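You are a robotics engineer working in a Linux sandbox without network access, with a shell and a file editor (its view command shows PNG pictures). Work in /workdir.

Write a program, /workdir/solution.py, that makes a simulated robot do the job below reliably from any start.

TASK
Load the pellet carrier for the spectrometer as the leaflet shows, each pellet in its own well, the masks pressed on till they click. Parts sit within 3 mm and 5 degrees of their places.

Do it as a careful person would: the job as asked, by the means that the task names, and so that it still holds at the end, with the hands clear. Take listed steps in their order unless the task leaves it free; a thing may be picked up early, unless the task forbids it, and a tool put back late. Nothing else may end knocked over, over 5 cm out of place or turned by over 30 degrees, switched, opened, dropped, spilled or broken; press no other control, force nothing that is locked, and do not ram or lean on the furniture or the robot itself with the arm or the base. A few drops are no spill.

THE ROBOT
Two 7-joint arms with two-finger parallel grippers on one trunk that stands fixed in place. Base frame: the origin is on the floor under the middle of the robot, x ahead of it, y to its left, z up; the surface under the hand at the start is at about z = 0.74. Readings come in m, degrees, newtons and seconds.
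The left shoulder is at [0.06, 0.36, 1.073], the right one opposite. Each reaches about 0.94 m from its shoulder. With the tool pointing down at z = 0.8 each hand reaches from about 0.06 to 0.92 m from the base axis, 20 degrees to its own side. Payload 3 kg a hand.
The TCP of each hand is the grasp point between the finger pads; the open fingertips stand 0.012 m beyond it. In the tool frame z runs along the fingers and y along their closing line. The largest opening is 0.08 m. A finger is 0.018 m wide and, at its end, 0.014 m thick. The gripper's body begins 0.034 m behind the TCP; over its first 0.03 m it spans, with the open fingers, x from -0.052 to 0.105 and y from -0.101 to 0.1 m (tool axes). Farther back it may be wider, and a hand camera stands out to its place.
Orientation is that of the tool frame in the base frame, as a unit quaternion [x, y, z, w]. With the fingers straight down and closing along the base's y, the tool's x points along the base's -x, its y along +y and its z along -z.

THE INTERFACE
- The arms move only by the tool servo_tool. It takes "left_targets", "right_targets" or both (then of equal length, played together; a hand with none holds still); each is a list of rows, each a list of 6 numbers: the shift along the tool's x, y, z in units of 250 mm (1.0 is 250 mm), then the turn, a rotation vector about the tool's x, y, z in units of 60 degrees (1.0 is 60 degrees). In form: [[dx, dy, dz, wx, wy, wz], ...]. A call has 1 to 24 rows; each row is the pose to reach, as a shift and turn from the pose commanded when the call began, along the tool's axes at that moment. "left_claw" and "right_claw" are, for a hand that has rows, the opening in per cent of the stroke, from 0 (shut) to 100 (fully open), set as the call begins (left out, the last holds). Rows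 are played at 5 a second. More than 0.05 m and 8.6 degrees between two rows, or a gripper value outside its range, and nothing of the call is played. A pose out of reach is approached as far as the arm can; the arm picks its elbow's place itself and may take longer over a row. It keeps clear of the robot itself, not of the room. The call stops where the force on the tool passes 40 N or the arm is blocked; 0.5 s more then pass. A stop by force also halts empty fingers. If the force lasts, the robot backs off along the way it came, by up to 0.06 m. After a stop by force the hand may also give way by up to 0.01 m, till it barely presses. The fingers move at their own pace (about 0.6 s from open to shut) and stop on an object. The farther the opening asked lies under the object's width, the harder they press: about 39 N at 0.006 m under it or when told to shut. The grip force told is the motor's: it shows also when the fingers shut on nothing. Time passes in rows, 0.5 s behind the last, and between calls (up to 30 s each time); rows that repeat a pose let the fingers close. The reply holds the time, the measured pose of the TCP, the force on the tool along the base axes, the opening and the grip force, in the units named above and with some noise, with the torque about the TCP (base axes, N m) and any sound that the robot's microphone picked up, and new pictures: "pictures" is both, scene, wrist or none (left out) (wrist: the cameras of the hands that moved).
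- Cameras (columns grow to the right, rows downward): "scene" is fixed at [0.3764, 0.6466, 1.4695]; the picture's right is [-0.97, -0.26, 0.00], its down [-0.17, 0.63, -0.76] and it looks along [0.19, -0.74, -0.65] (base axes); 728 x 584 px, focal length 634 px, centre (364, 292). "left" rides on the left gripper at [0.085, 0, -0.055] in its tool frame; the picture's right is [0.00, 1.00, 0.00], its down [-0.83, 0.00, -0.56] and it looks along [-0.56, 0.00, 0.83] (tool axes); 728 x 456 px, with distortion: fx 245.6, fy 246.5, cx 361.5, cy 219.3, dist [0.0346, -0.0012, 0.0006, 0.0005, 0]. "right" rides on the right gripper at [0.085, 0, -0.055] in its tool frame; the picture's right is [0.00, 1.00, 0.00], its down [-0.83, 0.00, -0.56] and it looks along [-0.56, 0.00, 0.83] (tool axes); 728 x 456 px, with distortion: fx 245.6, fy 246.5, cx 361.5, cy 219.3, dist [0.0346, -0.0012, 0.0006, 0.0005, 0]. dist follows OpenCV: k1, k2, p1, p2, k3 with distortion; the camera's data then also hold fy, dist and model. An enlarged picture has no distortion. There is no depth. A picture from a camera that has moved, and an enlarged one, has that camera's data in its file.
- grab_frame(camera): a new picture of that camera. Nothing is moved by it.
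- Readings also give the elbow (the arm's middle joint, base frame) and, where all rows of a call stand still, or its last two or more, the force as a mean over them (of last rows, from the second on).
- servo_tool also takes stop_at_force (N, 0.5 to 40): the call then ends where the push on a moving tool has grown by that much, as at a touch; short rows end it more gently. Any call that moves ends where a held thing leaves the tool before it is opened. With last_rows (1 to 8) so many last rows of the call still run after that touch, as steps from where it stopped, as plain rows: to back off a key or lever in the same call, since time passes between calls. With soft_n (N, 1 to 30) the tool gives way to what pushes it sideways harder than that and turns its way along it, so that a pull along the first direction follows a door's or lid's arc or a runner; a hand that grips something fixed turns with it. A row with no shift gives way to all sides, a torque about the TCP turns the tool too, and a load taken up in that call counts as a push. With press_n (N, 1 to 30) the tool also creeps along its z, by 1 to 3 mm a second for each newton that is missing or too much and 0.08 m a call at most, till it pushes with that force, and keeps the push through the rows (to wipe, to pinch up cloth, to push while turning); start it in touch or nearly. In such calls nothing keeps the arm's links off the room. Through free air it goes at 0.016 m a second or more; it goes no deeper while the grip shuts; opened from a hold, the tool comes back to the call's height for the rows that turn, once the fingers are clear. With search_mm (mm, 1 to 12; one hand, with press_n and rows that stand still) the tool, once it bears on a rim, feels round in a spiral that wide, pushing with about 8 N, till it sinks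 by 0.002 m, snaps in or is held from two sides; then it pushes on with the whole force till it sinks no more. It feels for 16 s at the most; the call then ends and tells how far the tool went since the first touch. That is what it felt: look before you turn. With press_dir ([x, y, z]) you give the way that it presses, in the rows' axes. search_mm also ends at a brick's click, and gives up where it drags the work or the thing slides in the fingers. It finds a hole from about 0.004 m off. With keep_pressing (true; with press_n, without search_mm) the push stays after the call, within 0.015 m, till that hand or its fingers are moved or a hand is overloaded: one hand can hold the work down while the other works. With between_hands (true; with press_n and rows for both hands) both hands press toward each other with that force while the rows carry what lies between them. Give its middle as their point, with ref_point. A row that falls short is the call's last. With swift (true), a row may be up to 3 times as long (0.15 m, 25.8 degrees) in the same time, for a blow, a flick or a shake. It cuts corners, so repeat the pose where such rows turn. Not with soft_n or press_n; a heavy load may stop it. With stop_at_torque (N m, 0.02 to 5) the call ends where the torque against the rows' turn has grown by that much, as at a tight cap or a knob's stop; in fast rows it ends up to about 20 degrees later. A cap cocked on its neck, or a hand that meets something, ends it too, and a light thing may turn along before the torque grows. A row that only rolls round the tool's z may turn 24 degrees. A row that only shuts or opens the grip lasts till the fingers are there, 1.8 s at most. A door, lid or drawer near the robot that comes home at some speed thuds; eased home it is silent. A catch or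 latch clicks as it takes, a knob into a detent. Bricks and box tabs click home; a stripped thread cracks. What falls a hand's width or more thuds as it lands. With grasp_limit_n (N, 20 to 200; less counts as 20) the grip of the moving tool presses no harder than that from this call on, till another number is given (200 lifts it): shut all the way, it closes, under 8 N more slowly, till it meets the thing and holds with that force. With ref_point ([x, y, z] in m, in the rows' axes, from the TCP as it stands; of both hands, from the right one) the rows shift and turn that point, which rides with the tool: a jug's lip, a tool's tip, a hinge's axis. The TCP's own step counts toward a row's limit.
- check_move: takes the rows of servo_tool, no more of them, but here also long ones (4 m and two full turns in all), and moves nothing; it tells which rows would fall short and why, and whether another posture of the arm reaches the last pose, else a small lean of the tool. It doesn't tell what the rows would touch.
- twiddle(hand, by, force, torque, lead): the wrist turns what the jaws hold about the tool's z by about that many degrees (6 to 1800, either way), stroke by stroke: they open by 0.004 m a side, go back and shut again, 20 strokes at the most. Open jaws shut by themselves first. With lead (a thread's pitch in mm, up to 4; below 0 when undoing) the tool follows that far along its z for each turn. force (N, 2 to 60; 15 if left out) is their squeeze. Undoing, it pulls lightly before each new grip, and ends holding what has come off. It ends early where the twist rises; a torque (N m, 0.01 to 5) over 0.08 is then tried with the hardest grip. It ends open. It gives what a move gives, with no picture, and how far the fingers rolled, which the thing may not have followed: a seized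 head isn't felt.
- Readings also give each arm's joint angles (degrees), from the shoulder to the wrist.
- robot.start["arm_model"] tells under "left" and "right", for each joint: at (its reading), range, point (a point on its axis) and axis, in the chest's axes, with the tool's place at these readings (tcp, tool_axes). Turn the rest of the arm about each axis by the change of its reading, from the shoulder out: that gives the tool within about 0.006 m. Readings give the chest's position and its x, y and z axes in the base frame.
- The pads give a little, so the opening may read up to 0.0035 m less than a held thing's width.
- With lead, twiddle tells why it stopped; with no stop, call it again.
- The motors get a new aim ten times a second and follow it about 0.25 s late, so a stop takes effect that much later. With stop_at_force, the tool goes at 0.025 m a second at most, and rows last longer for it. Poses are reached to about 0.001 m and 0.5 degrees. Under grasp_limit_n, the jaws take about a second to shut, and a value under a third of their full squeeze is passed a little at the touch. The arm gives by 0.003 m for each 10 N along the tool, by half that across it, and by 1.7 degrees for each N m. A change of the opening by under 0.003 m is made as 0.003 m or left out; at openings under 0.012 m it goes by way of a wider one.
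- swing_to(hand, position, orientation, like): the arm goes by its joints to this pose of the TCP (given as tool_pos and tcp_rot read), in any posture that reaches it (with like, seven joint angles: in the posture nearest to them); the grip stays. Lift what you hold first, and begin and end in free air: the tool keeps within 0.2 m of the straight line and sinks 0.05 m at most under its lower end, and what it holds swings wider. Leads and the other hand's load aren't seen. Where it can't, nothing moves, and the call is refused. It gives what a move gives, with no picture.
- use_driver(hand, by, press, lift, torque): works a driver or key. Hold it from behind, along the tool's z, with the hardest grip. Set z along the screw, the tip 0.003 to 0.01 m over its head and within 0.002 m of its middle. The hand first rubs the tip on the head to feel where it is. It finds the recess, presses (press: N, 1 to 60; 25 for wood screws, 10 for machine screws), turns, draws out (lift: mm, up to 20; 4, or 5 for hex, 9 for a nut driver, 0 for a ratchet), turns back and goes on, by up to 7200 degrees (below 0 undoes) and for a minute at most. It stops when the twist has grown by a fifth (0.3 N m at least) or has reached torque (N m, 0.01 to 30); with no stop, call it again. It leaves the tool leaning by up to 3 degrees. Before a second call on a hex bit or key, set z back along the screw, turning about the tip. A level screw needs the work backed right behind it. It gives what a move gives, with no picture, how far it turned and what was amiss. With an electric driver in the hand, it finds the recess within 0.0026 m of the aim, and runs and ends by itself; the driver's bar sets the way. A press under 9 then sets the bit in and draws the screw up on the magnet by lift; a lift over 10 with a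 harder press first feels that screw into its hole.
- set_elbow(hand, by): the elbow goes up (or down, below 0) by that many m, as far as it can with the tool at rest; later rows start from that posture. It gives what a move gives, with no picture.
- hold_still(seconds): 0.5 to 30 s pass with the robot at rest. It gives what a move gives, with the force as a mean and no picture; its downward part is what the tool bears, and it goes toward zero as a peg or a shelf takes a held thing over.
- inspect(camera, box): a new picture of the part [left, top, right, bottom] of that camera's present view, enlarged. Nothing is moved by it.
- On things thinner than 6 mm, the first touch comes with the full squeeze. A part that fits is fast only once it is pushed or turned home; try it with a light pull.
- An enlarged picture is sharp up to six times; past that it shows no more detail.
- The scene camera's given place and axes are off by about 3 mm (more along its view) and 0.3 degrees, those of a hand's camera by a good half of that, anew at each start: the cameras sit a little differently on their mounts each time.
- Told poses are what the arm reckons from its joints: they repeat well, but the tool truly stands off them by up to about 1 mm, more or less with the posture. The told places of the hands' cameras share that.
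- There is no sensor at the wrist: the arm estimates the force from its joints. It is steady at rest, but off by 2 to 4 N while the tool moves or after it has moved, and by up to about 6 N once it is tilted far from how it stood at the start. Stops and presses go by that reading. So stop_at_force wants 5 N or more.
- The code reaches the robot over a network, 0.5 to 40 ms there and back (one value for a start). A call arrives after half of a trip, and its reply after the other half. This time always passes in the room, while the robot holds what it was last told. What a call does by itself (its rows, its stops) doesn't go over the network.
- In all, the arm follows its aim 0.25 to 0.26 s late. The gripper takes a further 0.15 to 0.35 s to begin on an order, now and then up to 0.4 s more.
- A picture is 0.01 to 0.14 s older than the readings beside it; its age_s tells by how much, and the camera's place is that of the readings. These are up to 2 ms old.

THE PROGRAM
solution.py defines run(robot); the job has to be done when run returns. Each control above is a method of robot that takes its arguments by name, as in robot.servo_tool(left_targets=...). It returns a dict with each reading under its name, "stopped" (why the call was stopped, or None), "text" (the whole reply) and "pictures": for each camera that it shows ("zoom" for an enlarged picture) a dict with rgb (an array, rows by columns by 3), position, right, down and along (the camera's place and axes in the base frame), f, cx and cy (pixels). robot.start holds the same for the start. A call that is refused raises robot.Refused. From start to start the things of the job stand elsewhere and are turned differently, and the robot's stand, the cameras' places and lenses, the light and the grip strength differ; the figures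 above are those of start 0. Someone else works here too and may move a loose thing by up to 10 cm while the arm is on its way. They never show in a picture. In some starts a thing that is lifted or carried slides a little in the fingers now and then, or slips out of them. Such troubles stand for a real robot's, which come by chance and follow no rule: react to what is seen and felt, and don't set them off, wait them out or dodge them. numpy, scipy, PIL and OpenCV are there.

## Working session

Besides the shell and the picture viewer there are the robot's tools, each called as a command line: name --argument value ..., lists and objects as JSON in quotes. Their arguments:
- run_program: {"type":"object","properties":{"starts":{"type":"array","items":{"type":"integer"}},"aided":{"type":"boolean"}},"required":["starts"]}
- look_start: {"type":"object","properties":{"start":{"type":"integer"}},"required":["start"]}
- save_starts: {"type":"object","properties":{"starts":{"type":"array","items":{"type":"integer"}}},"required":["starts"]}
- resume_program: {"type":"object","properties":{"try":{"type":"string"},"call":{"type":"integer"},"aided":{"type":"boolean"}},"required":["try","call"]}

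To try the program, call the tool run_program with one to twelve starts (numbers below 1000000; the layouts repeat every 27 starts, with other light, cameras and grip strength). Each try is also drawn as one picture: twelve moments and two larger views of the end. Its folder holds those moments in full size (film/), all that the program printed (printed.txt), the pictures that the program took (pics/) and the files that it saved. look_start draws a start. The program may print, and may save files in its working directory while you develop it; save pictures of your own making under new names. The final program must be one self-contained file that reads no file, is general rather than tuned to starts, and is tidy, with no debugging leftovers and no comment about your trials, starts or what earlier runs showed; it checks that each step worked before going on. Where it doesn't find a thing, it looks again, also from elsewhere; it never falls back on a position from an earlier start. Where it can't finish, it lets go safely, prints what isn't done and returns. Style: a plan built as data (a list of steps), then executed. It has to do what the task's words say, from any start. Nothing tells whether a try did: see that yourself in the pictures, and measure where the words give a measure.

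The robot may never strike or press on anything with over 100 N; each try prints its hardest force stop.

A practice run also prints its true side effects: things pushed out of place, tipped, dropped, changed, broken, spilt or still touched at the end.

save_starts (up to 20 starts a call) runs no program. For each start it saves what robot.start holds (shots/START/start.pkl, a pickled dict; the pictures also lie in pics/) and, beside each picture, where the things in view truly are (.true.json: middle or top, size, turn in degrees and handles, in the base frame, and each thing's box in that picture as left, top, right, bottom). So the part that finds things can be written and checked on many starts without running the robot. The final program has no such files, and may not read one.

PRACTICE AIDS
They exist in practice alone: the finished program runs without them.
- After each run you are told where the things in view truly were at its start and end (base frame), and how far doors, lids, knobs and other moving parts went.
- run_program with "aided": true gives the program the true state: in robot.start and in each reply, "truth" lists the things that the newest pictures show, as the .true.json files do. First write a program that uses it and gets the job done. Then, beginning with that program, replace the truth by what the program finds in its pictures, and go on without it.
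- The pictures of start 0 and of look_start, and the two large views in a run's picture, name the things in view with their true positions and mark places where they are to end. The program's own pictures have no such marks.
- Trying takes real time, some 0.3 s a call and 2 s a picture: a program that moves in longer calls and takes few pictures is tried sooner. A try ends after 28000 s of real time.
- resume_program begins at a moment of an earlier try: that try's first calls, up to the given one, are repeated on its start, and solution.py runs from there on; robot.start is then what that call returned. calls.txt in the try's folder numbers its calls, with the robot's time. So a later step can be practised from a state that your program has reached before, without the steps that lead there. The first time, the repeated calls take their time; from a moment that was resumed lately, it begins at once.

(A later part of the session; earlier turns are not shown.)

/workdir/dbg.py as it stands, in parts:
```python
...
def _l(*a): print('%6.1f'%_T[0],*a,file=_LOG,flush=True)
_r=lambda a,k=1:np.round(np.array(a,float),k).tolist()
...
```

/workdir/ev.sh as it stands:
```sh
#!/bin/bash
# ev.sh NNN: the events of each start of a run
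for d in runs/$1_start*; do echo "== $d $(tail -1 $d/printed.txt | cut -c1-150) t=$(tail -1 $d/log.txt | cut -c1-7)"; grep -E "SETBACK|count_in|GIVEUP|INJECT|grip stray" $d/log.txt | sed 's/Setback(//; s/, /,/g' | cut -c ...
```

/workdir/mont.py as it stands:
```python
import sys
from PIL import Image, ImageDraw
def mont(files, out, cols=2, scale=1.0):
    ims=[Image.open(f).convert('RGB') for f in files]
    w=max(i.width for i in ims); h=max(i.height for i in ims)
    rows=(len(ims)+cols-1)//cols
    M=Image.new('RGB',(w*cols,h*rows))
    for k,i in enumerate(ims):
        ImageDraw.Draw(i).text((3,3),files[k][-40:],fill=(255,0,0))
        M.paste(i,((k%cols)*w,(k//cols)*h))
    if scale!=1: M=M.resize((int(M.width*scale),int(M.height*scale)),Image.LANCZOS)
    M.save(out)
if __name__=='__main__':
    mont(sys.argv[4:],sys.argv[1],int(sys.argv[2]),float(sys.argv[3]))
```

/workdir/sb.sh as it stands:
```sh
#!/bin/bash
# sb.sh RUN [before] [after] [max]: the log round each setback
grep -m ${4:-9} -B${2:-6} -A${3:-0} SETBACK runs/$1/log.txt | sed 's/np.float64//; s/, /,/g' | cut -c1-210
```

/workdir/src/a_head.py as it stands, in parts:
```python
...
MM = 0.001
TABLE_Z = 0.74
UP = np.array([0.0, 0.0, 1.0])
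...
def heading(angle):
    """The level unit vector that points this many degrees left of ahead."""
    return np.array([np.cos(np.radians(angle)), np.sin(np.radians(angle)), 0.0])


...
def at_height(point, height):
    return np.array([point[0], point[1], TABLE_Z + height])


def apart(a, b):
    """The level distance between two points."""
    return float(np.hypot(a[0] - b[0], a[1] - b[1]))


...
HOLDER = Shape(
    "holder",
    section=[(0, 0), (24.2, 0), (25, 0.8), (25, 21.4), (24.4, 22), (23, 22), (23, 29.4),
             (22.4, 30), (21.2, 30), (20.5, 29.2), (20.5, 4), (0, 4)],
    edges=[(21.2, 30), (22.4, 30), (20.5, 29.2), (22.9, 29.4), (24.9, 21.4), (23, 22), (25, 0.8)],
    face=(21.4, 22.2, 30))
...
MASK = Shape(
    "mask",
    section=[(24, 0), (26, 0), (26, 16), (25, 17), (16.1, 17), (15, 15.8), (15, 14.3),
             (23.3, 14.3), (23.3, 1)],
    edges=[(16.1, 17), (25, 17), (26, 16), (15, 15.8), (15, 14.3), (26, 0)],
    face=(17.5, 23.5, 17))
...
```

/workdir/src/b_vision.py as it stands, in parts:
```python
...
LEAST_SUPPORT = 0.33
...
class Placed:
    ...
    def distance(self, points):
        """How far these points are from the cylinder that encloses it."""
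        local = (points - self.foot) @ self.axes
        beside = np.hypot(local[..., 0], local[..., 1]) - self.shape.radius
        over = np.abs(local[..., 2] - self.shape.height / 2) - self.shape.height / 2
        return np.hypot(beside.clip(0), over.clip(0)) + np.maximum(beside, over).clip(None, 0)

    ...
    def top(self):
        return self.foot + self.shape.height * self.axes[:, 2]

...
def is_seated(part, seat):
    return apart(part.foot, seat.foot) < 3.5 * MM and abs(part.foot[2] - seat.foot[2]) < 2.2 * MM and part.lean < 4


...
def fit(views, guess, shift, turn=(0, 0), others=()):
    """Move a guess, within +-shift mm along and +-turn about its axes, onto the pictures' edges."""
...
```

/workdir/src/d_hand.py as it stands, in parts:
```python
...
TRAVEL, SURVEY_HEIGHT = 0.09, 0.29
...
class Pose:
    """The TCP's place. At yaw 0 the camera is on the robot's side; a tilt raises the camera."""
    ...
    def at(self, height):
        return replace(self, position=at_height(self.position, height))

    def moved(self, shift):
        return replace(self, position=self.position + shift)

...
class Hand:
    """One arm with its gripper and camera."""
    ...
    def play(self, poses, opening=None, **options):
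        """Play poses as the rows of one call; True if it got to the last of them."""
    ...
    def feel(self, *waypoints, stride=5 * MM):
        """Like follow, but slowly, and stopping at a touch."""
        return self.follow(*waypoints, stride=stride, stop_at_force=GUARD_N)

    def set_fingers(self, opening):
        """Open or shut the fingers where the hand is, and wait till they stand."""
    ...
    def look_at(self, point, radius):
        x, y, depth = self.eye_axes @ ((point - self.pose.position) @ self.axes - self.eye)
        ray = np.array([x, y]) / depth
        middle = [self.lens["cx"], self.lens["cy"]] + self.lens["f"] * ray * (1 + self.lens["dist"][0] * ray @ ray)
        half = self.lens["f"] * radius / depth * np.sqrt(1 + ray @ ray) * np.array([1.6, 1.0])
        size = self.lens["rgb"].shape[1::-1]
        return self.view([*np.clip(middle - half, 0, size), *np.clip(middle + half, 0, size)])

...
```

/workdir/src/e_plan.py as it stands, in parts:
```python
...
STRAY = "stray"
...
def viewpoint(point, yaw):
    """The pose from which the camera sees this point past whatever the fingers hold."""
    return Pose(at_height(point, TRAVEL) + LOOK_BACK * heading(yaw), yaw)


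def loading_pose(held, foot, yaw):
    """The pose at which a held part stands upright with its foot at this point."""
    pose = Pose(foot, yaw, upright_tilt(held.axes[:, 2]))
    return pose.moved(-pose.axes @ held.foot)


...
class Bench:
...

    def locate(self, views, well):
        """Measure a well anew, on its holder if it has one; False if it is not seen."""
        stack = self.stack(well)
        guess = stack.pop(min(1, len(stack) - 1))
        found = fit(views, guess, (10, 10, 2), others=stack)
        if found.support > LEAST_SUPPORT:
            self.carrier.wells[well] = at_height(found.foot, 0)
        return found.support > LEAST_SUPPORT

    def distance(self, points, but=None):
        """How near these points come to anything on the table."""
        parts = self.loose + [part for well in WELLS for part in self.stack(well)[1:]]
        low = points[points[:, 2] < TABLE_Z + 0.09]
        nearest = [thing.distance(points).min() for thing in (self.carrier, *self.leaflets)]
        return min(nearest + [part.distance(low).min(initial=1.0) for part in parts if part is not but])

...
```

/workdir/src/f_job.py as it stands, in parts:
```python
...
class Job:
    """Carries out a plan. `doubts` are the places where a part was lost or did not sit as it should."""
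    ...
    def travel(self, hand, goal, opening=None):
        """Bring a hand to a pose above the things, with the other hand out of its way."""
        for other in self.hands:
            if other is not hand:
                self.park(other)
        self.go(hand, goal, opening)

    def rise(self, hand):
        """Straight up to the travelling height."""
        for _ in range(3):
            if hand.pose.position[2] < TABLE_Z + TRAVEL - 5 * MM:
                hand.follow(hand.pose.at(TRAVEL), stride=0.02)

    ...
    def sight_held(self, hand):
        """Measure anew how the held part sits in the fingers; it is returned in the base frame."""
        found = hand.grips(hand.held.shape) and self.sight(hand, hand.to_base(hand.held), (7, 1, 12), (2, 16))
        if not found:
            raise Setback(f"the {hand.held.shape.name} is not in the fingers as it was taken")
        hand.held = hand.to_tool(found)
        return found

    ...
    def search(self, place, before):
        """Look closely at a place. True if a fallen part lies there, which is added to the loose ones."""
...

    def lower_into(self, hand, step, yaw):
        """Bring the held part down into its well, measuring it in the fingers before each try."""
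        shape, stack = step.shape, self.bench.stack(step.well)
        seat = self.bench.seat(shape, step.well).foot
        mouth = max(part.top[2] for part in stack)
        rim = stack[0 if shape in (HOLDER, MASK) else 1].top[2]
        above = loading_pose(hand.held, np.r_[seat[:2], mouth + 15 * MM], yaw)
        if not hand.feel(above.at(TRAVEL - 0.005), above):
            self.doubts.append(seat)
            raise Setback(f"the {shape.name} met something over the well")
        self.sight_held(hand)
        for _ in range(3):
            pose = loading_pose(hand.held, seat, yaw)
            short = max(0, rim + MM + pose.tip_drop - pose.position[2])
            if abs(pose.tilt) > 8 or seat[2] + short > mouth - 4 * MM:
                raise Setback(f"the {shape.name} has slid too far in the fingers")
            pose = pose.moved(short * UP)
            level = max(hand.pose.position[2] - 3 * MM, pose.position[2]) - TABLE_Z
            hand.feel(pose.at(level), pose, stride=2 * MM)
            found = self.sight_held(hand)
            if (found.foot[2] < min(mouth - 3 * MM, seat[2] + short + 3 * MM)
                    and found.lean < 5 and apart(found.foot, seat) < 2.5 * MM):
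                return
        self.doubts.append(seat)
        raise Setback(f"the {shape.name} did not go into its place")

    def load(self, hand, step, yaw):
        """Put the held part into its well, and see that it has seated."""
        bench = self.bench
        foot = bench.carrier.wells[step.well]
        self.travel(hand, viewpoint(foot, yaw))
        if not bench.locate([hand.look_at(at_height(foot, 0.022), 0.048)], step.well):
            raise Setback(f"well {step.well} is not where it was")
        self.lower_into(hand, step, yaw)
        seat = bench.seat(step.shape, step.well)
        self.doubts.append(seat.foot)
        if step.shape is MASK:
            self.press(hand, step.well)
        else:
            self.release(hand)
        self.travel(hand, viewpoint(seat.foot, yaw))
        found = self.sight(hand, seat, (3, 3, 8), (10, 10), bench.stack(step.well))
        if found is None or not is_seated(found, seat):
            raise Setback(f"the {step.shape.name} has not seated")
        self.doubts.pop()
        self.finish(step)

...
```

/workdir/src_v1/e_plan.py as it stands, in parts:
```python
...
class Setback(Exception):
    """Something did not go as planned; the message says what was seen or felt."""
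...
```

run_program --starts '[0,10,1,2]'

```text
start 0: the program ran to its end; ended at 754 s after 480 calls; force stops 0; side effects: none; picture: runs/013_start0/film.png
truly, at the start (base frame, m): pellet carrier middle [0.611, -0.157, 0.757], turned -91.0 degrees; steel holder middle [0.735, 0.021, 0.755], turned -115.0 degrees; spacer ring middle [0.682, 0.254, 0.749], turned 162.0 degrees; iron ore pellet middle [0.622, -0.519, 0.747], turned -150.0 degrees; steel holder middle [0.858, 0.13, 0.755], turned 172.0 degrees; spacer ring middle [0.634, 0.148, 0.749], turned 111.0 degrees; limestone pellet middle [0.749, -0.264, 0.747], turned 148.0 degrees; steel holder middle [0.494, 0.193, 0.755], turned 144.0 degrees; spacer ring middle [0.741, -0.091, 0.749], turned -47.0 degrees; bauxite pellet middle [0.72, -0.171, 0.747], turned 63.0 degrees; steel holder middle [0.557, 0.106, 0.755], turned -15.0 degrees; spacer ring middle [0.712, 0.109, 0.749], turned 0.0 degrees; manganese ore pellet middle [0.727, -0.351, 0.747], turned 152.0 degrees; steel holder middle [0.785, 0.201, 0.755], turned 96.0 degrees; spacer ring middle [0.485, -0.119, 0.749], turned 134.0 degrees; copper ore pellet middle [0.521, -0.009, 0.747], turned 145.0 degrees
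truly, at the end (base frame, m): pellet carrier middle [0.611, -0.157, 0.757], turned -91.0 degrees; steel holder middle [0.614, -0.234, 0.764], turned -140.0 degrees; spacer ring middle [0.616, -0.03, 0.762], turned 167.0 degrees; iron ore pellet middle [0.616, -0.03, 0.778], turned -140.0 degrees; steel holder middle [0.614, -0.302, 0.764], turned -40.0 degrees; spacer ring middle [0.616, -0.099, 0.762], turned 136.0 degrees; limestone pellet middle [0.617, -0.099, 0.778], turned 102.0 degrees; steel holder middle [0.615, -0.167, 0.764], turned 170.0 degrees; spacer ring middle [0.614, -0.234, 0.762], turned -63.0 degrees; bauxite pellet middle [0.615, -0.167, 0.778], turned 42.0 degrees; steel holder middle [0.616, -0.03, 0.764], turned -54.0 degrees; spacer ring middle [0.616, -0.167, 0.762], turned 26.0 degrees; manganese ore pellet middle [0.614, -0.234, 0.778], turned 156.0 degrees; steel holder middle [0.616, -0.099, 0.764], turned 113.0 degrees; spacer ring middle [0.614, -0.302, 0.762], turned -81.0 degrees; copper ore pellet middle [0.614, -0.301, 0.778], turned -67.0 degrees
mask in well 2: the mask is not where it was
The carrier is loaded.

start 10: the program ran to its end; ended at 1071 s after 653 calls; force stops 0; side effects: none; picture: runs/013_start10/film.png
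truly, at the start (base frame, m): pellet carrier middle [0.593, 0.004, 0.757], turned -90.0 degrees; steel holder middle [0.389, 0.197, 0.755], turned -175.0 degrees; spacer ring middle [0.589, 0.29, 0.749], turned 38.0 degrees; iron ore pellet middle [0.426, -0.023, 0.747], turned 170.0 degrees; steel holder middle [0.525, 0.369, 0.755], turned 75.0 degrees; spacer ring middle [0.891, 0.276, 0.749], turned 148.0 degrees; limestone pellet middle [0.768, -0.194, 0.747], turned 67.0 degrees; steel holder middle [0.713, 0.304, 0.755], turned 159.0 degrees; spacer ring middle [0.469, 0.092, 0.749], turned 71.0 degrees; bauxite pellet middle [0.704, 0.225, 0.747], turned -179.0 degrees; steel holder middle [0.391, 0.063, 0.755], turned 107.0 degrees; spacer ring middle [0.703, -0.164, 0.749], turned -169.0 degrees; manganese ore pellet middle [0.447, -0.172, 0.747], turned 106.0 degrees; steel holder middle [0.724, 0.124, 0.755], turned -141.0 degrees; spacer ring middle [0.722, 0.012, 0.749], turned -109.0 degrees; copper ore pellet middle [0.698, -0.266, 0.747], turned -135.0 degrees
truly, at the end (base frame, m): pellet carrier middle [0.593, 0.004, 0.757], turned -90.0 degrees; steel holder middle [0.597, -0.004, 0.764], turned -151.0 degrees; spacer ring middle [0.596, 0.132, 0.762], turned 40.0 degrees; iron ore pellet middle [0.597, 0.131, 0.778], turned -138.0 degrees; steel holder middle [0.596, 0.131, 0.764], turned 79.0 degrees; spacer ring middle [0.598, -0.14, 0.762], turned 160.0 degrees; limestone pellet middle [0.598, 0.062, 0.778], turned 43.0 degrees; steel holder middle [0.597, 0.063, 0.764], turned 168.0 degrees; spacer ring middle [0.597, -0.004, 0.762], turned 110.0 degrees; bauxite pellet middle [0.598, -0.004, 0.778], turned -161.0 degrees; steel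 holder middle [0.598, -0.141, 0.764], turned 154.0 degrees; spacer ring middle [0.597, -0.072, 0.762], turned 170.0 degrees; manganese ore pellet middle [0.596, -0.072, 0.778], turned 165.0 degrees; steel holder middle [0.597, -0.073, 0.764], turned -127.0 degrees; spacer ring middle [0.597, 0.063, 0.762], turned -87.0 degrees; copper ore pellet middle [0.597, -0.14, 0.778], turned -148.0 degrees
holder in well 3: the holder is not where it was
spacer in well 3: the spacer has slipped out of the fingers
white pellet in well 2: the pellet has slipped out of the fingers
white pellet in well 2: the pellet has slipped out of the fingers
mask in well 1: the mask has slid too far in the fingers
The carrier is loaded.

start 1: the program ran to its end; ended at 939 s after 575 calls; force stops 0; side effects: none; picture: runs/013_start1/film.png
truly, at the start (base frame, m): pellet carrier middle [0.592, -0.104, 0.757], turned -89.0 degrees; steel holder middle [0.603, 0.14, 0.755], turned -180.0 degrees; spacer ring middle [0.761, 0.105, 0.749], turned 1.0 degrees; iron ore pellet middle [0.491, -0.311, 0.747], turned 26.0 degrees; steel holder middle [0.518, 0.191, 0.755], turned -109.0 degrees; spacer ring middle [0.513, 0.27, 0.749], turned 9.0 degrees; limestone pellet middle [0.78, -0.102, 0.747], turned 160.0 degrees; steel holder middle [0.694, 0.19, 0.755], turned 9.0 degrees; spacer ring middle [0.778, 0.181, 0.749], turned -159.0 degrees; bauxite pellet middle [0.779, -0.346, 0.747], turned -105.0 degrees; steel holder middle [0.685, 0.287, 0.755], turned -34.0 degrees; spacer ring middle [0.445, -0.115, 0.749], turned 38.0 degrees; manganese ore pellet middle [0.782, -0.013, 0.747], turned -131.0 degrees; steel holder middle [0.401, 0.071, 0.755], turned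 85.0 degrees; spacer ring middle [0.683, -0.005, 0.749], turned -124.0 degrees; copper ore pellet middle [0.42, -0.035, 0.747], turned -46.0 degrees
truly, at the end (base frame, m): pellet carrier middle [0.592, -0.104, 0.757], turned -89.0 degrees; steel holder middle [0.598, -0.18, 0.764], turned -163.0 degrees; spacer ring middle [0.595, -0.044, 0.762], turned 20.0 degrees; iron ore pellet middle [0.594, 0.023, 0.778], turned 16.0 degrees; steel holder middle [0.594, 0.023, 0.764], turned -154.0 degrees; spacer ring middle [0.594, 0.023, 0.762], turned -49.0 degrees; limestone pellet middle [0.596, -0.045, 0.778], turned 103.0 degrees; steel holder middle [0.597, -0.113, 0.764], turned 20.0 degrees; spacer ring middle [0.599, -0.248, 0.762], turned 19.0 degrees; bauxite pellet middle [0.597, -0.112, 0.778], turned -100.0 degrees; steel holder middle [0.595, -0.045, 0.764], turned -21.0 degrees; spacer ring middle [0.599, -0.18, 0.762], turned 85.0 degrees; manganese ore pellet middle [0.598, -0.181, 0.778], turned -101.0 degrees; steel holder middle [0.599, -0.248, 0.764], turned -141.0 degrees; spacer ring middle [0.597, -0.113, 0.762], turned -87.0 degrees; copper ore pellet middle [0.6, -0.248, 0.778], turned 99.0 degrees
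spacer in well 2: the spacer is not where it was
black pellet in well 4: the pellet has slipped out of the fingers
mask in well 5: the mask has slipped out of the fingers
The carrier is loaded.

start 2: the program ran to its end; ended at 879 s after 557 calls; force stops 0; side effects: none; picture: runs/013_start2/film.png
truly, at the start (base frame, m): pellet carrier middle [0.6, -0.112, 0.757], turned -93.0 degrees; steel holder middle [0.869, 0.158, 0.755], turned -114.0 degrees; spacer ring middle [0.9, 0.244, 0.749], turned -5.0 degrees; iron ore pellet middle [0.751, -0.158, 0.747], turned 161.0 degrees; steel holder middle [0.344, 0.004, 0.755], turned 98.0 degrees; spacer ring middle [0.739, 0.147, 0.749], turned 84.0 degrees; limestone pellet middle [0.69, -0.047, 0.747], turned -93.0 degrees; steel holder middle [0.564, 0.232, 0.755], turned -36.0 degrees; spacer ring middle [0.689, 0.043, 0.749], turned 83.0 degrees; bauxite pellet middle [0.769, -0.049, 0.747], turned 161.0 degrees; steel holder middle [0.606, 0.129, 0.755], turned 43.0 degrees; spacer ring middle [0.695, -0.228, 0.749], turned 0.0 degrees; manganese ore pellet middle [0.785, 0.037, 0.747], turned 74.0 degrees; steel holder middle [0.45, 0.011, 0.755], turned -38.0 degrees; spacer ring middle [0.747, 0.265, 0.749], turned 41.0 degrees; copper ore pellet middle [0.404, -0.085, 0.747], turned -3.0 degrees
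truly, at the end (base frame, m): pellet carrier middle [0.6, -0.112, 0.757], turned -93.0 degrees; steel holder middle [0.597, -0.257, 0.764], turned -148.0 degrees; spacer ring middle [0.597, -0.257, 0.762], turned -41.0 degrees; iron ore pellet middle [0.61, 0.015, 0.778], turned 138.0 degrees; steel holder middle [0.608, -0.053, 0.764], turned 38.0 degrees; spacer ring middle [0.608, -0.053, 0.762], turned 95.0 degrees; limestone pellet middle [0.608, -0.052, 0.778], turned -156.0 degrees; steel holder middle [0.61, 0.016, 0.764], turned -31.0 degrees; spacer ring middle [0.605, -0.12, 0.762], turned 132.0 degrees; bauxite pellet middle [0.604, -0.121, 0.778], turned 109.0 degrees; steel holder middle [0.601, -0.189, 0.764], turned 117.0 degrees; spacer ring middle [0.6, -0.189, 0.762], turned -18.0 degrees; manganese ore pellet middle [0.6, -0.188, 0.778], turned 86.0 degrees; steel holder middle [0.605, -0.121, 0.764], turned -4.0 degrees; spacer ring middle [0.61, 0.016, 0.762], turned 50.0 degrees; copper ore pellet middle [0.598, -0.256, 0.778], turned -38.0 degrees
holder in well 2: the holder has slipped out of the fingers
The carrier is loaded.
```

```bash
cd /workdir; ./ev.sh 013; for s in 10 1 2; do ./sb.sh 013_start$s 3 0 9 | grep -B3 -E "slipped|slid" | grep -E "^ *[0-9.]+ +c[0-9]+ [lr] |load |lean [0-9]{2}|fit.*mask.*d \[" | cut -c1-150; done; ls runs/013_start0/film; grep -h "mask.*lean" runs/013_start0/log.txt | grep -B0 "" | tail -4
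```

```text
== runs/013_start0 The carrier is loaded. t= 748.5 
 578.8 SETBACK grip 'the mask is not where it was')
== runs/013_start1 The carrier is loaded. t= 934.1 
 270.3 SETBACK grip 'the spacer is not where it was')
 578.0 SETBACK advance 'the pellet has slipped out of the fingers')
 851.3 SETBACK load 'the mask has slipped out of the fingers')
== runs/013_start10 The carrier is loaded. t=1064.9 
 149.7 SETBACK grip 'the holder is not where it was')
 347.4 SETBACK advance 'the spacer has slipped out of the fingers')
 557.6 SETBACK advance 'the pellet has slipped out of the fingers')
 622.9 SETBACK advance 'the pellet has slipped out of the fingers')
 813.2 SETBACK load 'the mask has slid too far in the fingers')
== runs/013_start2 The carrier is loaded. t= 874.0 
 125.0 SETBACK load 'the holder has slipped out of the fingers')
 169.2 c98 count_in holder [601.6,-85.0,36.3] lean 0 sup 0.52
 169.2 c98 grip stray holder [601.7,-84.9,21.3] lean 0 left yaw -134 tilt 0 aside 0 raised 0.0000 risk 0.4
 347.4    c213 r 5 err [0.1,-0.4,-0.2] at [470.6,91.3,89.8] F [0.5,1.1,-0.4] gap 0.0 {'stopped': 'stopped in row 5 (right hand): the held thing left t
 557.6    c344 r 5 err [-0.5,-0.1,0.4] at [767.7,-195.1,90.4] F [0.6,0.2,-1.3] gap 0.0 {'stopped': 'stopped in row 5 (right hand): the held thing left
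 622.9    c382 r 5 err [0.0,1.0,-6.7] at [751.8,-131.0,83.3] F [-0.4,0.6,-1.3] gap 0.0 {'stopped': 'stopped in row 4 (right hand): the held thing left
 811.0    fit p502 x1 mask sup 0.55 d [0.1,-1.3,0.6] lean 3.5 at [597.5,133.2,38.4]
 813.2    c503 r 6 err [0.9,-1.0,2.7] at [598.2,132.4,48.6] F [1.2,-2.7,3.0] gap 51.2 
 813.2    fit p504 x1 mask sup 0.54 d [-0.2,-1.3,0.3] lean 5.3 at [598.0,131.1,34.1]
 813.2 SETBACK load Setback('the mask has slid too far in the fingers')
 574.0    c353 l 16 err [-0.1,1.9,-0.9] at [736.3,29.6,17.7] F [-1.6,-1.0,-0.1] gap 55.9 
 578.0    c357 l 5 err [0.0,-0.4,0.2] at [735.9,29.1,90.2] F [-1.6,0.4,0.0] gap 0.0 {'stopped': 'stopped in row 5 (left hand): the held thing left the
 846.9 c522 load mask in well 5 right -89
 851.3    c523 r 20 err [4.5,-7.2,-0.6] at [629.0,-320.3,89.4] F [0.3,1.0,1.0] gap 0.0 {'stopped': 'stopped in row 20 (right hand): the held thing lef
 851.3 SETBACK load Setback('the mask has slipped out of the fingers')
 123.0 c69 load holder in well 2 left -93
 125.0    c70 l 7 err [-0.1,0.1,0.6] at [602.8,-89.5,90.6] F [0.6,-0.2,0.9] gap 20.7 {'stopped': 'stopped in row 7 (left hand): the held thing left th
 125.0 SETBACK load Setback('the holder has slipped out of the fingers')
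00_0s.png
01_24s.png
02_70s.png
03_98s.png
04_127s.png
05_183s.png
06_233s.png
07_326s.png
08_411s.png
09_513s.png
10_709s.png
11_754s.png
 723.9    fit p461 x1 mask sup 0.57 d [-0.0, -0.1, -0.1] lean 0.0 at [481.2, -449.7, -0.1]
 736.7    fit p469 x1 mask sup 0.54 d [-0.2, -1.6, -5.4] lean 0.5 at [614.2, -303.4, 54.8]
 740.3    fit p471 x1 mask sup 0.57 d [0.2, 0.2, 0.1] lean 0.2 at [614.7, -301.9, 32.4]
 748.5    fit p478 x1 mask sup 0.64 d [0.6, -0.4, -0.4] lean 0.3 at [614.8, -302.2, 30.6]
```

```bash
cd /workdir; grep -B9 -A4 "slid too far" runs/013_start10/log.txt | cut -c1-170; grep -h -E "fit p.* x1" runs/013_start*/log.txt | awk '{for(i=1;i<=NF;i++) if($i=="lean" && $(i+1)>2.0) print}' | cut -c1-120; python mont.py pics/m.png 2 0.9 runs/013_start*/film/11_*.png
```

```text
 796.8    fit p493 x1 mask sup 0.62 d [0.3, 0.0, 0.3] lean 0.0 at [593.7, -266.1, 0.1]
 801.1 c496 load mask in well 1 right 90
 804.0    go r [0.6, 0.17, 0.83] 90 0 q [32, 56, 19, 71, -18, 56, -37]
 804.0    fit p498 x1 holder sup 0.40 d [0.6, 0.6, -2.0] lean 0.0 at [597.3, 133.3, 7.0]
 806.8    fit p500 x1 mask sup 0.54 d [-0.1, 0.1, -0.4] lean 0.2 at [598.0, 133.7, 60.1]
 811.0    c501 r 17 err [-0.0, 1.1, 6.8] at [597.4, 134.2, 53.2] F [1.9, -0.1, 1.2] gap 51.2 {'stopped': 'stopped in row 16 (right hand): the force on the tool changed by
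 811.0    fit p502 x1 mask sup 0.55 d [0.1, -1.3, 0.6] lean 3.5 at [597.5, 133.2, 38.4]
 813.2    c503 r 6 err [0.9, -1.0, 2.7] at [598.2, 132.4, 48.6] F [1.2, -2.7, 3.0] gap 51.2 
 813.2    fit p504 x1 mask sup 0.54 d [-0.2, -1.3, 0.3] lean 5.3 at [598.0, 131.1, 34.1]
 813.2 SETBACK load Setback('the mask has slid too far in the fingers')
 816.6 c507 set_down right
 818.6    go r [0.5, 0.14, 0.83] 129 -9 q [17, 43, 33, 102, -21, 41, -70]
 827.3 c513 take_stock doubts []
 835.5    go l [0.42, 0.33, 1.03] 0 0 q [-18, -33, 22, 155, 14, 57, -6]
 811.0    fit p502 x1 mask sup 0.55 d [0.1, -1.3, 0.6] lean 3.5 at [597.5, 133.2, 38.4]
 813.2    fit p504 x1 mask sup 0.54 d [-0.2, -1.3, 0.3] lean 5.3 at [598.0, 131.1, 34.1]
```

View /workdir/pics/m.png

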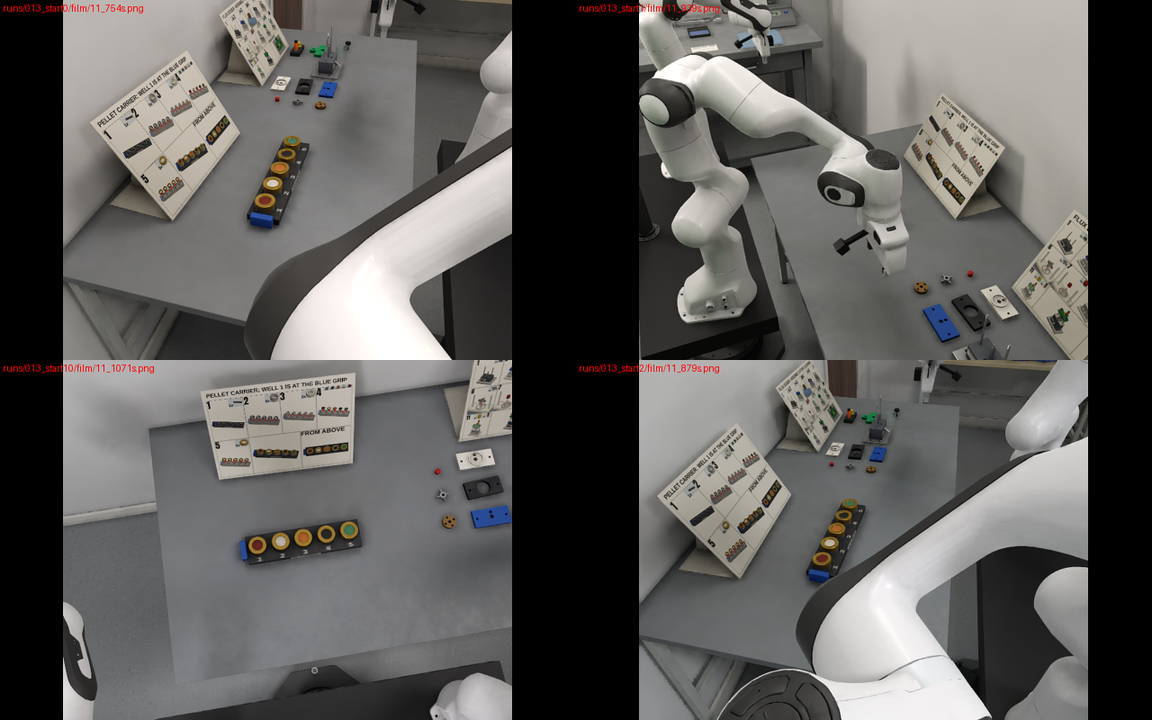

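```bash
cd /workdir; cat > wt.py <<'EOF'
import re,sys,glob,collections,numpy as np
for f in sorted(glob.glob(f'runs/{sys.argv[1]}_start*/log.txt')):
    T=collections.defaultdict(list); cur=None
    for l in open(f):
        m=re.search(r'load (\w+).* in well (\d) (\w)',l)
        if m: cur=(m[1],int(m[2]),m[3]); fits=[]; continue
        m=re.search(r'x1 (\w+) sup (\S+) d .* at \[(.*)\]',l)
        if m and cur: fits.append((m[1],float(m[2]),eval(m[3])))
        if ' finish ' in l and cur:
            T[cur[1]]+= [(cur[2],*fits[0]),(cur[2],*fits[-1])]; cur=None
    print(f)
    for w,L in T.items():
        o=np.mean([x[3] for x in L],axis=0)
        print(w,' '.join('%s%s%2d(%+.1f%+.1f%+.1f)'%(h.upper(),n[0],s*100,p[0]-o[0],p[1]-o[1],p[2]-dict(well=0,holder=9,spacer=13,pellet=31,mask=31)[n]) for h,n,s,p in L))
EOF
python wt.py 013
```

```text
runs/013_start0/log.txt
1 Rw50(+0.5-0.0-0.1) Rh57(+0.3+0.1+0.3) Lh56(-0.4+0.2+0.4) Ls70(-0.0-0.4-0.8) Rh54(+0.4-0.1+0.9) Rp62(-0.3-0.2-0.1) Lh52(-0.2+0.3+0.5) Lm61(-0.1+0.2-0.7)
2 Lw53(-0.6+0.3-0.0) Lh61(-0.6+0.1+0.0) Lh57(-0.5+0.3+0.1) Ls69(-0.3-0.1-0.6) Rh52(+0.1-0.1+0.7) Rp60(+0.9-0.1+0.2) Rh53(+0.1-0.4+1.0) Rm61(+1.0+0.0-0.1)
3 Lw51(-0.7+0.4-0.4) Lh61(-0.1+0.4+0.2) Lh57(-0.7+0.1+0.2) Ls68(+0.1-0.0-0.3) Rh51(+0.4-0.2+0.5) Rp59(+0.6-0.4+0.3) Rh56(+0.1-0.4+1.0) Rm56(+0.2+0.3-0.1)
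4 Rw55(-0.3-0.2+0.1) Rh57(+0.2-0.2+0.4) Rh55(+0.2+0.0+0.4) Rs73(+0.7+0.4+0.1) Rh52(+0.3-0.2+0.7) Rp64(-0.2+0.6-0.3) Rh53(+0.1-0.5+0.8) Rm61(-1.1-0.1-0.3)
5 Rw52(-0.3-0.5-0.1) Rh61(-0.3+0.0+0.5) Rh53(+0.1+0.0+0.6) Rs72(-0.2-0.6-0.1) Rh52(-0.1+0.0+0.5) Rp63(-0.3+0.6-0.2) Rh54(+0.1+0.2+1.2) Rm64(+0.7-0.1-0.4)
runs/013_start1/log.txt
1 Rw57(-0.4+0.0+0.1) Rh61(+0.4-0.9+0.6) Rh60(+0.1-0.5+0.9) Rs76(-0.4-0.2+0.4) Rh57(-0.0-0.8+1.2) Rp66(+0.4-0.7+0.4) Lh59(-0.3+1.2+0.8) Lm63(+0.3+1.6-0.1)
2 Lw62(+0.1+0.8+0.2) Lh65(-0.8+1.3+0.5) Lh65(-0.7+1.3+0.3) Ls74(-0.5+1.3+0.0) Rh56(-0.4-0.8+0.8) Rp57(+0.4-1.5+0.9) Rh57(+0.2-0.9+1.2) Rm63(+1.7-1.3+0.1)
3 Lw62(-0.3+0.5+0.3) Lh65(-0.5+1.0+0.7) Lh64(-0.4+1.0+0.3) Ls77(-0.6+0.7-0.4) Rh57(+0.0-0.6+0.8) Rp63(+0.5-0.7+0.4) Rh56(+0.1-1.0+1.5) Rm57(+1.1-1.0+0.1)
4 Lw63(-0.1-0.2+0.6) Lh64(-0.2+1.0-0.1) Lh65(-0.2+0.5+0.2) Ls73(+0.3+0.7-0.4) Lh59(-0.2+0.8+0.5) Lp68(-0.5+0.2-0.3) Rh56(+0.3-1.2+1.4) Rm63(+0.4-1.8+0.6)
5 Rw61(+0.2-0.5+1.0) Rh62(+0.1+0.3+1.5) Rh60(-0.1-0.1+1.3) Rs73(-0.5+0.1+0.8) Rh57(-0.0+0.0+1.5) Rp66(+0.5-0.7+1.4) Rh56(-0.1+0.2+1.6) Rm65(+0.1+0.4+0.4)
runs/013_start10/log.txt
1 Lw46(-0.1+0.2-0.6) Lh54(-0.1+0.1+0.1) Lh52(-0.3-0.1-0.2) Ls65(+0.2+0.4-0.5) Lh49(-0.2-0.2+0.2) Lp61(-0.0-0.2-0.5) Rh57(+0.8-0.1+1.1) Rm63(-0.0-0.1+0.1)
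2 Lw45(+0.0+0.7-0.5) Lh55(-0.2+0.5+0.0) Lh55(-0.2+0.3-0.2) Ls65(-0.4-0.0-0.8) Rh57(+0.4-0.5+0.7) Rp64(+0.8-0.9+0.4) Lh50(-0.6+0.3+0.4) Lm59(+0.2-0.1-0.8)
3 Lw46(-0.6-0.6-0.4) Lh55(-0.0+0.3+0.3) Lh56(-0.5+0.2-0.4) Ls65(-0.3+0.3-0.7) Lh49(-0.3+0.2+0.1) Lp62(+0.6+0.1-0.6) Rh56(+0.7-0.5+1.4) Rm60(+0.6-0.3+0.3)
4 Lw47(-0.9-0.0-0.3) Lh57(-0.3+0.4+0.3) Rh56(+0.7-0.4+0.8) Rs75(+1.0+0.5-0.1) Lh51(-0.2+0.3+0.0) Lp61(-0.9+0.2-0.5) Rh55(+0.4-0.5+1.3) Rm65(+0.0-0.4-0.1)
5 Lw48(-0.7+0.4-0.4) Lh56(-0.3+0.2+0.1) Lh53(-0.3+0.4-0.1) Ls65(-0.1+0.5-0.6) Rh55(+0.2-0.7+0.7) Rp61(+0.1-0.3+0.4) Rh54(+0.2-0.7+1.3) Rm66(+0.7+0.2-0.2)
runs/013_start2/log.txt
1 Lw51(+0.4-0.2-0.8) Lh59(-0.4+1.0-0.1) Lh57(+0.2+0.2-0.4) Ls66(-0.5+0.1-1.1) Rh53(+0.0-0.4+0.8) Rp59(-0.4-0.2+0.2) Rh54(-0.2-0.7+1.3) Rm59(+0.7+0.1+0.1)
2 Rw52(-0.1+0.1+0.1) Rh56(-0.1-0.4+1.0) Lh59(-0.1+0.4-0.4) Ls70(-0.1-1.1-0.6) Rh52(-0.1-0.0+1.0) Rp59(+0.2+0.3+1.2) Rh50(-0.1-0.0+1.0) Rm61(+0.5+0.7+0.0)
3 Lw52(-0.2-0.1-0.7) Lh59(-0.1+0.9-0.4) Lh56(-0.5+0.3-0.6) Ls66(-0.1-0.1-0.8) Rh52(-0.2-0.1+0.7) Rp59(-0.1-0.3+0.0) Rh55(-0.2-0.4+1.2) Rm55(+1.2-0.1+0.2)
4 Lw53(+0.5-0.3-0.9) Lh61(-0.1+0.1-0.5) Rh55(+0.1-0.3+0.9) Rs75(+0.2+0.3+0.2) Lh54(-0.5+0.3+0.1) Lp67(-0.8+0.2-1.6) Rh51(-0.1-0.2+1.1) Rm61(+0.6-0.1+0.1)
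5 Rw52(-0.3+0.3+0.2) Rh57(+0.2+0.1+0.7) Rh56(-0.1+0.0+0.6) Rs70(-0.1-0.8+0.1) Rh55(+0.1+0.2+0.6) Rp56(+1.3-0.3+1.3) Rh50(+0.3+0.0+1.4) Rm63(-1.1+0.4+0.2)
```

```bash
cd /workdir; python - <<'EOF'
s=open('src/e_plan.py').read()
a=s.index('    def locate(self'); b=s.index('    def distance(self, points, but')
s=s[:a]+'''    def locate(self, views, well):
        """Measure a well anew by its uppermost part, then more finely by its holder; False if unseen."""
        for level, shift in ((len(self.loaded[well]), (10, 10, 3)), (min(1, len(self.loaded[well])), (1.2, 1.2, 2.5))):
            stack = self.stack(well)
            found = fit(views, stack.pop(level), shift, others=stack)
            if found.support < LEAST_SUPPORT:
                return False
            self.carrier.wells[well] = at_height(found.foot, 0)
        return True

'''+s[b:]
open('src/e_plan.py','w').write(s)
s=open('src/b_vision.py').read()
s=s.replace("abs(part.foot[2] - seat.foot[2]) < 2.2 * MM","abs(part.foot[2] - seat.foot[2]) < 3 * MM")
open('src/b_vision.py','w').write(s)
s=open('src/f_job.py').read()
a=s.index('    def lower_into(self'); b=s.index('        seat = bench.seat(step.shape, step.well)\n        self.doubts.append(seat.foot)')
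s=s[:a]+'''    def lower_into(self, hand, step, yaw):
        """Measure the well and the held part, and bring the part down; True if it went in."""
        bench, shape = self.bench, step.shape
        foot = bench.carrier.wells[step.well]
        self.travel(hand, viewpoint(foot, yaw))
        if not bench.locate([hand.look_at(at_height(foot, 0.025), 0.048)], step.well):
            raise Setback(f"well {step.well} is not where it was")
        stack, seat = bench.stack(step.well), bench.seat(shape, step.well).foot
        mouth = max(part.top[2] for part in stack)
        rim = stack[0 if shape in (HOLDER, MASK) else 1].top[2]
        above = loading_pose(hand.held, np.r_[seat[:2], mouth + 15 * MM], yaw)
        if not hand.feel(above.at(TRAVEL - 0.005), above):
            return False
        self.sight_held(hand)
        pose = loading_pose(hand.held, seat, yaw)
        short = max(0, rim + MM + pose.tip_drop - pose.position[2])
        if abs(pose.tilt) > 8 or seat[2] + short > mouth - 4 * MM:
            raise Setback(f"the {shape.name} has slid too far in the fingers")
        pose = pose.moved(short * UP)
        hand.feel(pose.at(hand.pose.position[2] - TABLE_Z - 3 * MM), pose, stride=2 * MM)
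        found = self.sight_held(hand)
        return (found.foot[2] < min(mouth - 3 * MM, seat[2] + short + 4 * MM)
                and found.lean < 5 and apart(found.foot, seat) < 2.5 * MM)

    def load(self, hand, step, yaw):
        """Put the held part into its well, and see that it has seated."""
        bench = self.bench
        for _ in range(2):
            if self.lower_into(hand, step, yaw):
                break
            self.rise(hand)
        else:
            self.doubts.append(bench.carrier.wells[step.well])
            raise Setback(f"the {step.shape.name} did not go into its place")
'''+s[b:]
open('src/f_job.py','w').write(s)
EOF
cat > x3.py <<'EOF'


# ---- development only: let parts fall at awkward moments
_rng=[None]; _arm=[None]; _LEFT=[5]
_take=Hand.take
def _tk(self,part):
    _take(self,part)
    if _rng[0] is None: _rng[0]=np.random.default_rng(int(self.lens['f']*1e4)%100000+SEED)
    _arm[0]=part.kind!=STRAY and _rng[0].random()<0.33 and _LEFT[0]>0
Hand.take=_tk
_lower=Job.lower_into
def _lw(self,hand,step,yaw):
    if _arm[0]:
        _arm[0]=False; _LEFT[0]-=1; r=_rng[0]
        foot=self.bench.carrier.wells[step.well]
        spot=foot+r.uniform(0.004,0.05)*heading(r.uniform(0,360))
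        self.travel(hand,Pose(at_height(spot,TRAVEL),yaw))
        _l('INJECT',step,_r((spot-foot)*1e3))
        held,hand.held=hand.held,None
        hand.set_fingers(2*held.shape.radius+0.012); hand.set_fingers(0); hand.held=held; hand.play([hand.pose])
    return _lower(self,hand,step,yaw)
Job.lower_into=_lw
SEED=1
EOF
./mk.sh dbg.py x3.py
```

```text
(no output)
```

run_program --starts '[3,4,7,8]'

```text
start 3: the program ran to its end; ended at 1429 s after 830 calls; force stops 0; side effects: none; picture: runs/014_start3/film.png
truly, at the start (base frame, m): pellet carrier middle [0.591, -0.022, 0.757], turned -90.0 degrees; steel holder middle [0.691, 0.356, 0.755], turned 126.0 degrees; spacer ring middle [0.399, 0.222, 0.749], turned 83.0 degrees; iron ore pellet middle [0.737, -0.108, 0.747], turned -112.0 degrees; steel holder middle [0.662, 0.244, 0.755], turned 3.0 degrees; spacer ring middle [0.43, 0.023, 0.749], turned 79.0 degrees; limestone pellet middle [0.689, -0.203, 0.747], turned -113.0 degrees; steel holder middle [0.687, 0.143, 0.755], turned -123.0 degrees; spacer ring middle [0.771, 0.102, 0.749], turned -71.0 degrees; bauxite pellet middle [0.701, 0.024, 0.747], turned -123.0 degrees; steel holder middle [0.766, 0.254, 0.755], turned -116.0 degrees; spacer ring middle [0.407, 0.153, 0.749], turned -24.0 degrees; manganese ore pellet middle [0.503, -0.046, 0.747], turned -25.0 degrees; steel holder middle [0.881, 0.291, 0.755], turned -13.0 degrees; spacer ring middle [0.48, 0.201, 0.749], turned 174.0 degrees; copper ore pellet middle [0.549, 0.245, 0.747], turned 2.0 degrees
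truly, at the end (base frame, m): pellet carrier middle [0.591, -0.022, 0.757], turned -90.0 degrees; steel holder middle [0.596, 0.106, 0.764], turned 131.0 degrees; spacer ring middle [0.597, 0.106, 0.762], turned 109.0 degrees; iron ore pellet middle [0.596, 0.106, 0.778], turned -139.0 degrees; steel holder middle [0.596, 0.037, 0.764], turned 8.0 degrees; spacer ring middle [0.596, -0.098, 0.762], turned 126.0 degrees; limestone pellet middle [0.595, 0.036, 0.778], turned -143.0 degrees; steel holder middle [0.595, -0.098, 0.764], turned -30.0 degrees; spacer ring middle [0.595, -0.168, 0.762], turned -107.0 degrees; bauxite pellet middle [0.596, -0.031, 0.778], turned -91.0 degrees; steel holder middle [0.596, -0.03, 0.764], turned -74.0 degrees; spacer ring middle [0.596, -0.03, 0.762], turned 2.0 degrees; manganese ore pellet middle [0.595, -0.098, 0.778], turned 22.0 degrees; steel holder middle [0.595, -0.167, 0.764], turned -9.0 degrees; spacer ring middle [0.596, 0.037, 0.762], turned -171.0 degrees; copper ore pellet middle [0.595, -0.167, 0.778], turned 20.0 degrees
holder in well 2: the holder has slipped out of the fingers
holder in well 2: the holder has slipped out of the fingers
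holder in well 3: the holder has slipped out of the fingers
holder in well 4: the holder has slipped out of the fingers
spacer in well 4: the spacer has slipped out of the fingers
mask in well 1: the mask did not go into its place
The carrier is loaded.

start 4: the program ran to its end; ended at 1268 s after 757 calls; force stops 0; side effects: none; picture: runs/014_start4/film.png
truly, at the start (base frame, m): pellet carrier middle [0.643, 0.004, 0.757], turned -90.0 degrees; steel holder middle [0.529, 0.255, 0.755], turned -41.0 degrees; spacer ring middle [0.853, 0.354, 0.749], turned -135.0 degrees; iron ore pellet middle [0.813, -0.201, 0.747], turned 148.0 degrees; steel holder middle [0.641, 0.291, 0.755], turned 89.0 degrees; spacer ring middle [0.732, 0.142, 0.749], turned -123.0 degrees; limestone pellet middle [0.825, -0.379, 0.747], turned -83.0 degrees; steel holder middle [0.918, 0.267, 0.755], turned 126.0 degrees; spacer ring middle [0.671, 0.224, 0.749], turned -9.0 degrees; bauxite pellet middle [0.836, 0.149, 0.747], turned 37.0 degrees; steel holder middle [0.52, 0.103, 0.755], turned -11.0 degrees; spacer ring middle [0.539, -0.013, 0.749], turned 156.0 degrees; manganese ore pellet middle [0.731, -0.174, 0.747], turned -64.0 degrees; steel holder middle [0.74, 0.321, 0.755], turned -58.0 degrees; spacer ring middle [0.755, 0.029, 0.749], turned -24.0 degrees; copper ore pellet middle [0.696, -0.259, 0.747], turned 42.0 degrees
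truly, at the end (base frame, m): pellet carrier middle [0.643, 0.004, 0.757], turned -90.0 degrees; steel holder middle [0.647, 0.063, 0.764], turned -95.0 degrees; spacer ring middle [0.647, -0.141, 0.762], turned -141.0 degrees; iron ore pellet middle [0.647, 0.13, 0.778], turned 111.0 degrees; steel holder middle [0.647, -0.005, 0.764], turned 36.0 degrees; spacer ring middle [0.646, 0.062, 0.762], turned -70.0 degrees; limestone pellet middle [0.647, 0.063, 0.778], turned -77.0 degrees; steel holder middle [0.648, -0.141, 0.764], turned 122.0 degrees; spacer ring middle [0.648, 0.131, 0.762], turned 9.0 degrees; bauxite pellet middle [0.647, -0.004, 0.778], turned 46.0 degrees; steel holder middle [0.646, -0.073, 0.764], turned 43.0 degrees; spacer ring middle [0.646, -0.073, 0.762], turned 16.0 degrees; manganese ore pellet middle [0.646, -0.072, 0.778], turned -96.0 degrees; steel holder middle [0.648, 0.131, 0.764], turned -50.0 degrees; spacer ring middle [0.647, -0.005, 0.762], turned 7.0 degrees; copper ore pellet middle [0.648, -0.141, 0.778], turned 27.0 degrees
holder in well 2: the holder has slipped out of the fingers
holder in well 2: the holder has slipped out of the fingers
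holder in well 3: the holder has slipped out of the fingers
holder in well 4: the holder has slipped out of the fingers
spacer in well 4: the spacer has slipped out of the fingers
The carrier is loaded.

start 7: the program ran to its end; ended at 1850 s after 1075 calls; force stops 0; side effects: none; picture: runs/014_start7/film.png
truly, at the start (base frame, m): pellet carrier middle [0.643, -0.046, 0.757], turned -90.0 degrees; steel holder middle [0.463, 0.228, 0.755], turned -130.0 degrees; spacer ring middle [0.812, 0.094, 0.749], turned 47.0 degrees; iron ore pellet middle [0.797, -0.069, 0.747], turned -31.0 degrees; steel holder middle [0.524, 0.327, 0.755], turned -167.0 degrees; spacer ring middle [0.414, 0.093, 0.749], turned -6.0 degrees; limestone pellet middle [0.522, -0.084, 0.747], turned -98.0 degrees; steel holder middle [0.906, 0.186, 0.755], turned 26.0 degrees; spacer ring middle [0.744, 0.324, 0.749], turned 103.0 degrees; bauxite pellet middle [0.51, 0.015, 0.747], turned 89.0 degrees; steel holder middle [0.859, 0.282, 0.755], turned -123.0 degrees; spacer ring middle [0.777, -0.143, 0.749], turned -119.0 degrees; manganese ore pellet middle [0.756, -0.222, 0.747], turned -123.0 degrees; steel holder middle [0.604, 0.198, 0.755], turned 43.0 degrees; spacer ring middle [0.775, 0.01, 0.749], turned -87.0 degrees; copper ore pellet middle [0.731, 0.122, 0.747], turned 68.0 degrees
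truly, at the end (base frame, m): pellet carrier middle [0.643, -0.046, 0.757], turned -90.0 degrees; steel holder middle [0.648, -0.055, 0.764], turned -114.0 degrees; spacer ring middle [0.647, -0.122, 0.762], turned 51.0 degrees; iron ore pellet middle [0.648, 0.081, 0.778], turned -57.0 degrees; steel holder middle [0.648, 0.081, 0.764], turned 133.0 degrees; spacer ring middle [0.648, 0.012, 0.762], turned -52.0 degrees; limestone pellet middle [0.648, 0.012, 0.778], turned -48.0 degrees; steel holder middle [0.647, -0.19, 0.764], turned -28.0 degrees; spacer ring middle [0.648, 0.081, 0.762], turned -23.0 degrees; bauxite pellet middle [0.648, -0.055, 0.778], turned 119.0 degrees; steel holder middle [0.648, -0.123, 0.764], turned -126.0 degrees; spacer ring middle [0.648, -0.055, 0.762], turned -140.0 degrees; manganese ore pellet middle [0.648, -0.122, 0.778], turned -133.0 degrees; steel holder middle [0.648, 0.013, 0.764], turned 64.0 degrees; spacer ring middle [0.647, -0.19, 0.762], turned -104.0 degrees; copper ore pellet middle [0.648, -0.191, 0.778], turned 22.0 degrees
holder in well 1: the holder is not where it was
holder in well 2: the holder has slipped out of the fingers
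holder in well 2: the holder has slipped out of the fingers
holder in well 3: the holder has slipped out of the fingers
holder in well 4: the holder has slipped out of the fingers
holder in well 4: the holder has slipped out of the fingers
spacer in well 1: the spacer has slipped out of the fingers
green pellet in well 5: the pellet has slipped out of the fingers
mask in well 2: the mask has slipped out of the fingers
The carrier is loaded.

start 8: the program ran to its end; ended at 1157 s after 691 calls; force stops 1, the hardest at 40 N; side effects: none; picture: runs/014_start8/film.png
truly, at the start (base frame, m): pellet carrier middle [0.593, 0.104, 0.757], turned -90.0 degrees; steel holder middle [0.462, 0.085, 0.755], turned 52.0 degrees; spacer ring middle [0.382, 0.284, 0.749], turned -23.0 degrees; iron ore pellet middle [0.68, 0.05, 0.747], turned -77.0 degrees; steel holder middle [0.701, 0.133, 0.755], turned 5.0 degrees; spacer ring middle [0.48, 0.192, 0.749], turned -38.0 degrees; limestone pellet middle [0.451, -0.011, 0.747], turned -171.0 degrees; steel holder middle [0.75, 0.474, 0.755], turned -1.0 degrees; spacer ring middle [0.528, 0.373, 0.749], turned 96.0 degrees; bauxite pellet middle [0.782, 0.068, 0.747], turned -92.0 degrees; steel holder middle [0.761, 0.278, 0.755], turned 112.0 degrees; spacer ring middle [0.65, 0.334, 0.749], turned 18.0 degrees; manganese ore pellet middle [0.821, -0.27, 0.747], turned -115.0 degrees; steel holder middle [0.412, 0.429, 0.755], turned -66.0 degrees; spacer ring middle [0.842, 0.398, 0.749], turned 119.0 degrees; copper ore pellet middle [0.73, 0.202, 0.747], turned 78.0 degrees
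truly, at the end (base frame, m): pellet carrier middle [0.593, 0.104, 0.757], turned -90.0 degrees; steel holder middle [0.597, 0.027, 0.764], turned 91.0 degrees; iron ore pellet middle [0.597, 0.232, 0.778], turned 38.0 degrees; steel holder middle [0.598, -0.041, 0.764], turned -15.0 degrees; spacer ring middle [0.597, -0.041, 0.762], turned -86.0 degrees; limestone pellet middle [0.597, 0.163, 0.778], turned -123.0 degrees; steel holder middle [0.597, 0.232, 0.764], turned -4.0 degrees; spacer ring middle [0.597, 0.163, 0.762], turned 101.0 degrees; bauxite pellet middle [0.597, 0.096, 0.778], turned -144.0 degrees; steel holder middle [0.597, 0.095, 0.764], turned 112.0 degrees; spacer ring middle [0.597, 0.096, 0.762], turned 16.0 degrees; manganese ore pellet middle [0.597, 0.028, 0.778], turned -127.0 degrees; steel holder middle [0.597, 0.163, 0.764], turned -82.0 degrees; copper ore pellet middle [0.598, -0.04, 0.778], turned 97.0 degrees; mask middle [0.597, 0.232, 0.779], turned 133.0 degrees; mask middle [0.597, 0.027, 0.779], turned 175.0 degrees
holder in well 2: the holder has slipped out of the fingers
holder in well 3: the holder has slipped out of the fingers
holder in well 4: the holder has slipped out of the fingers
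holder in well 5: the holder has slipped out of the fingers
red pellet in well 1: the pellet has slipped out of the fingers
The carrier is loaded.
```

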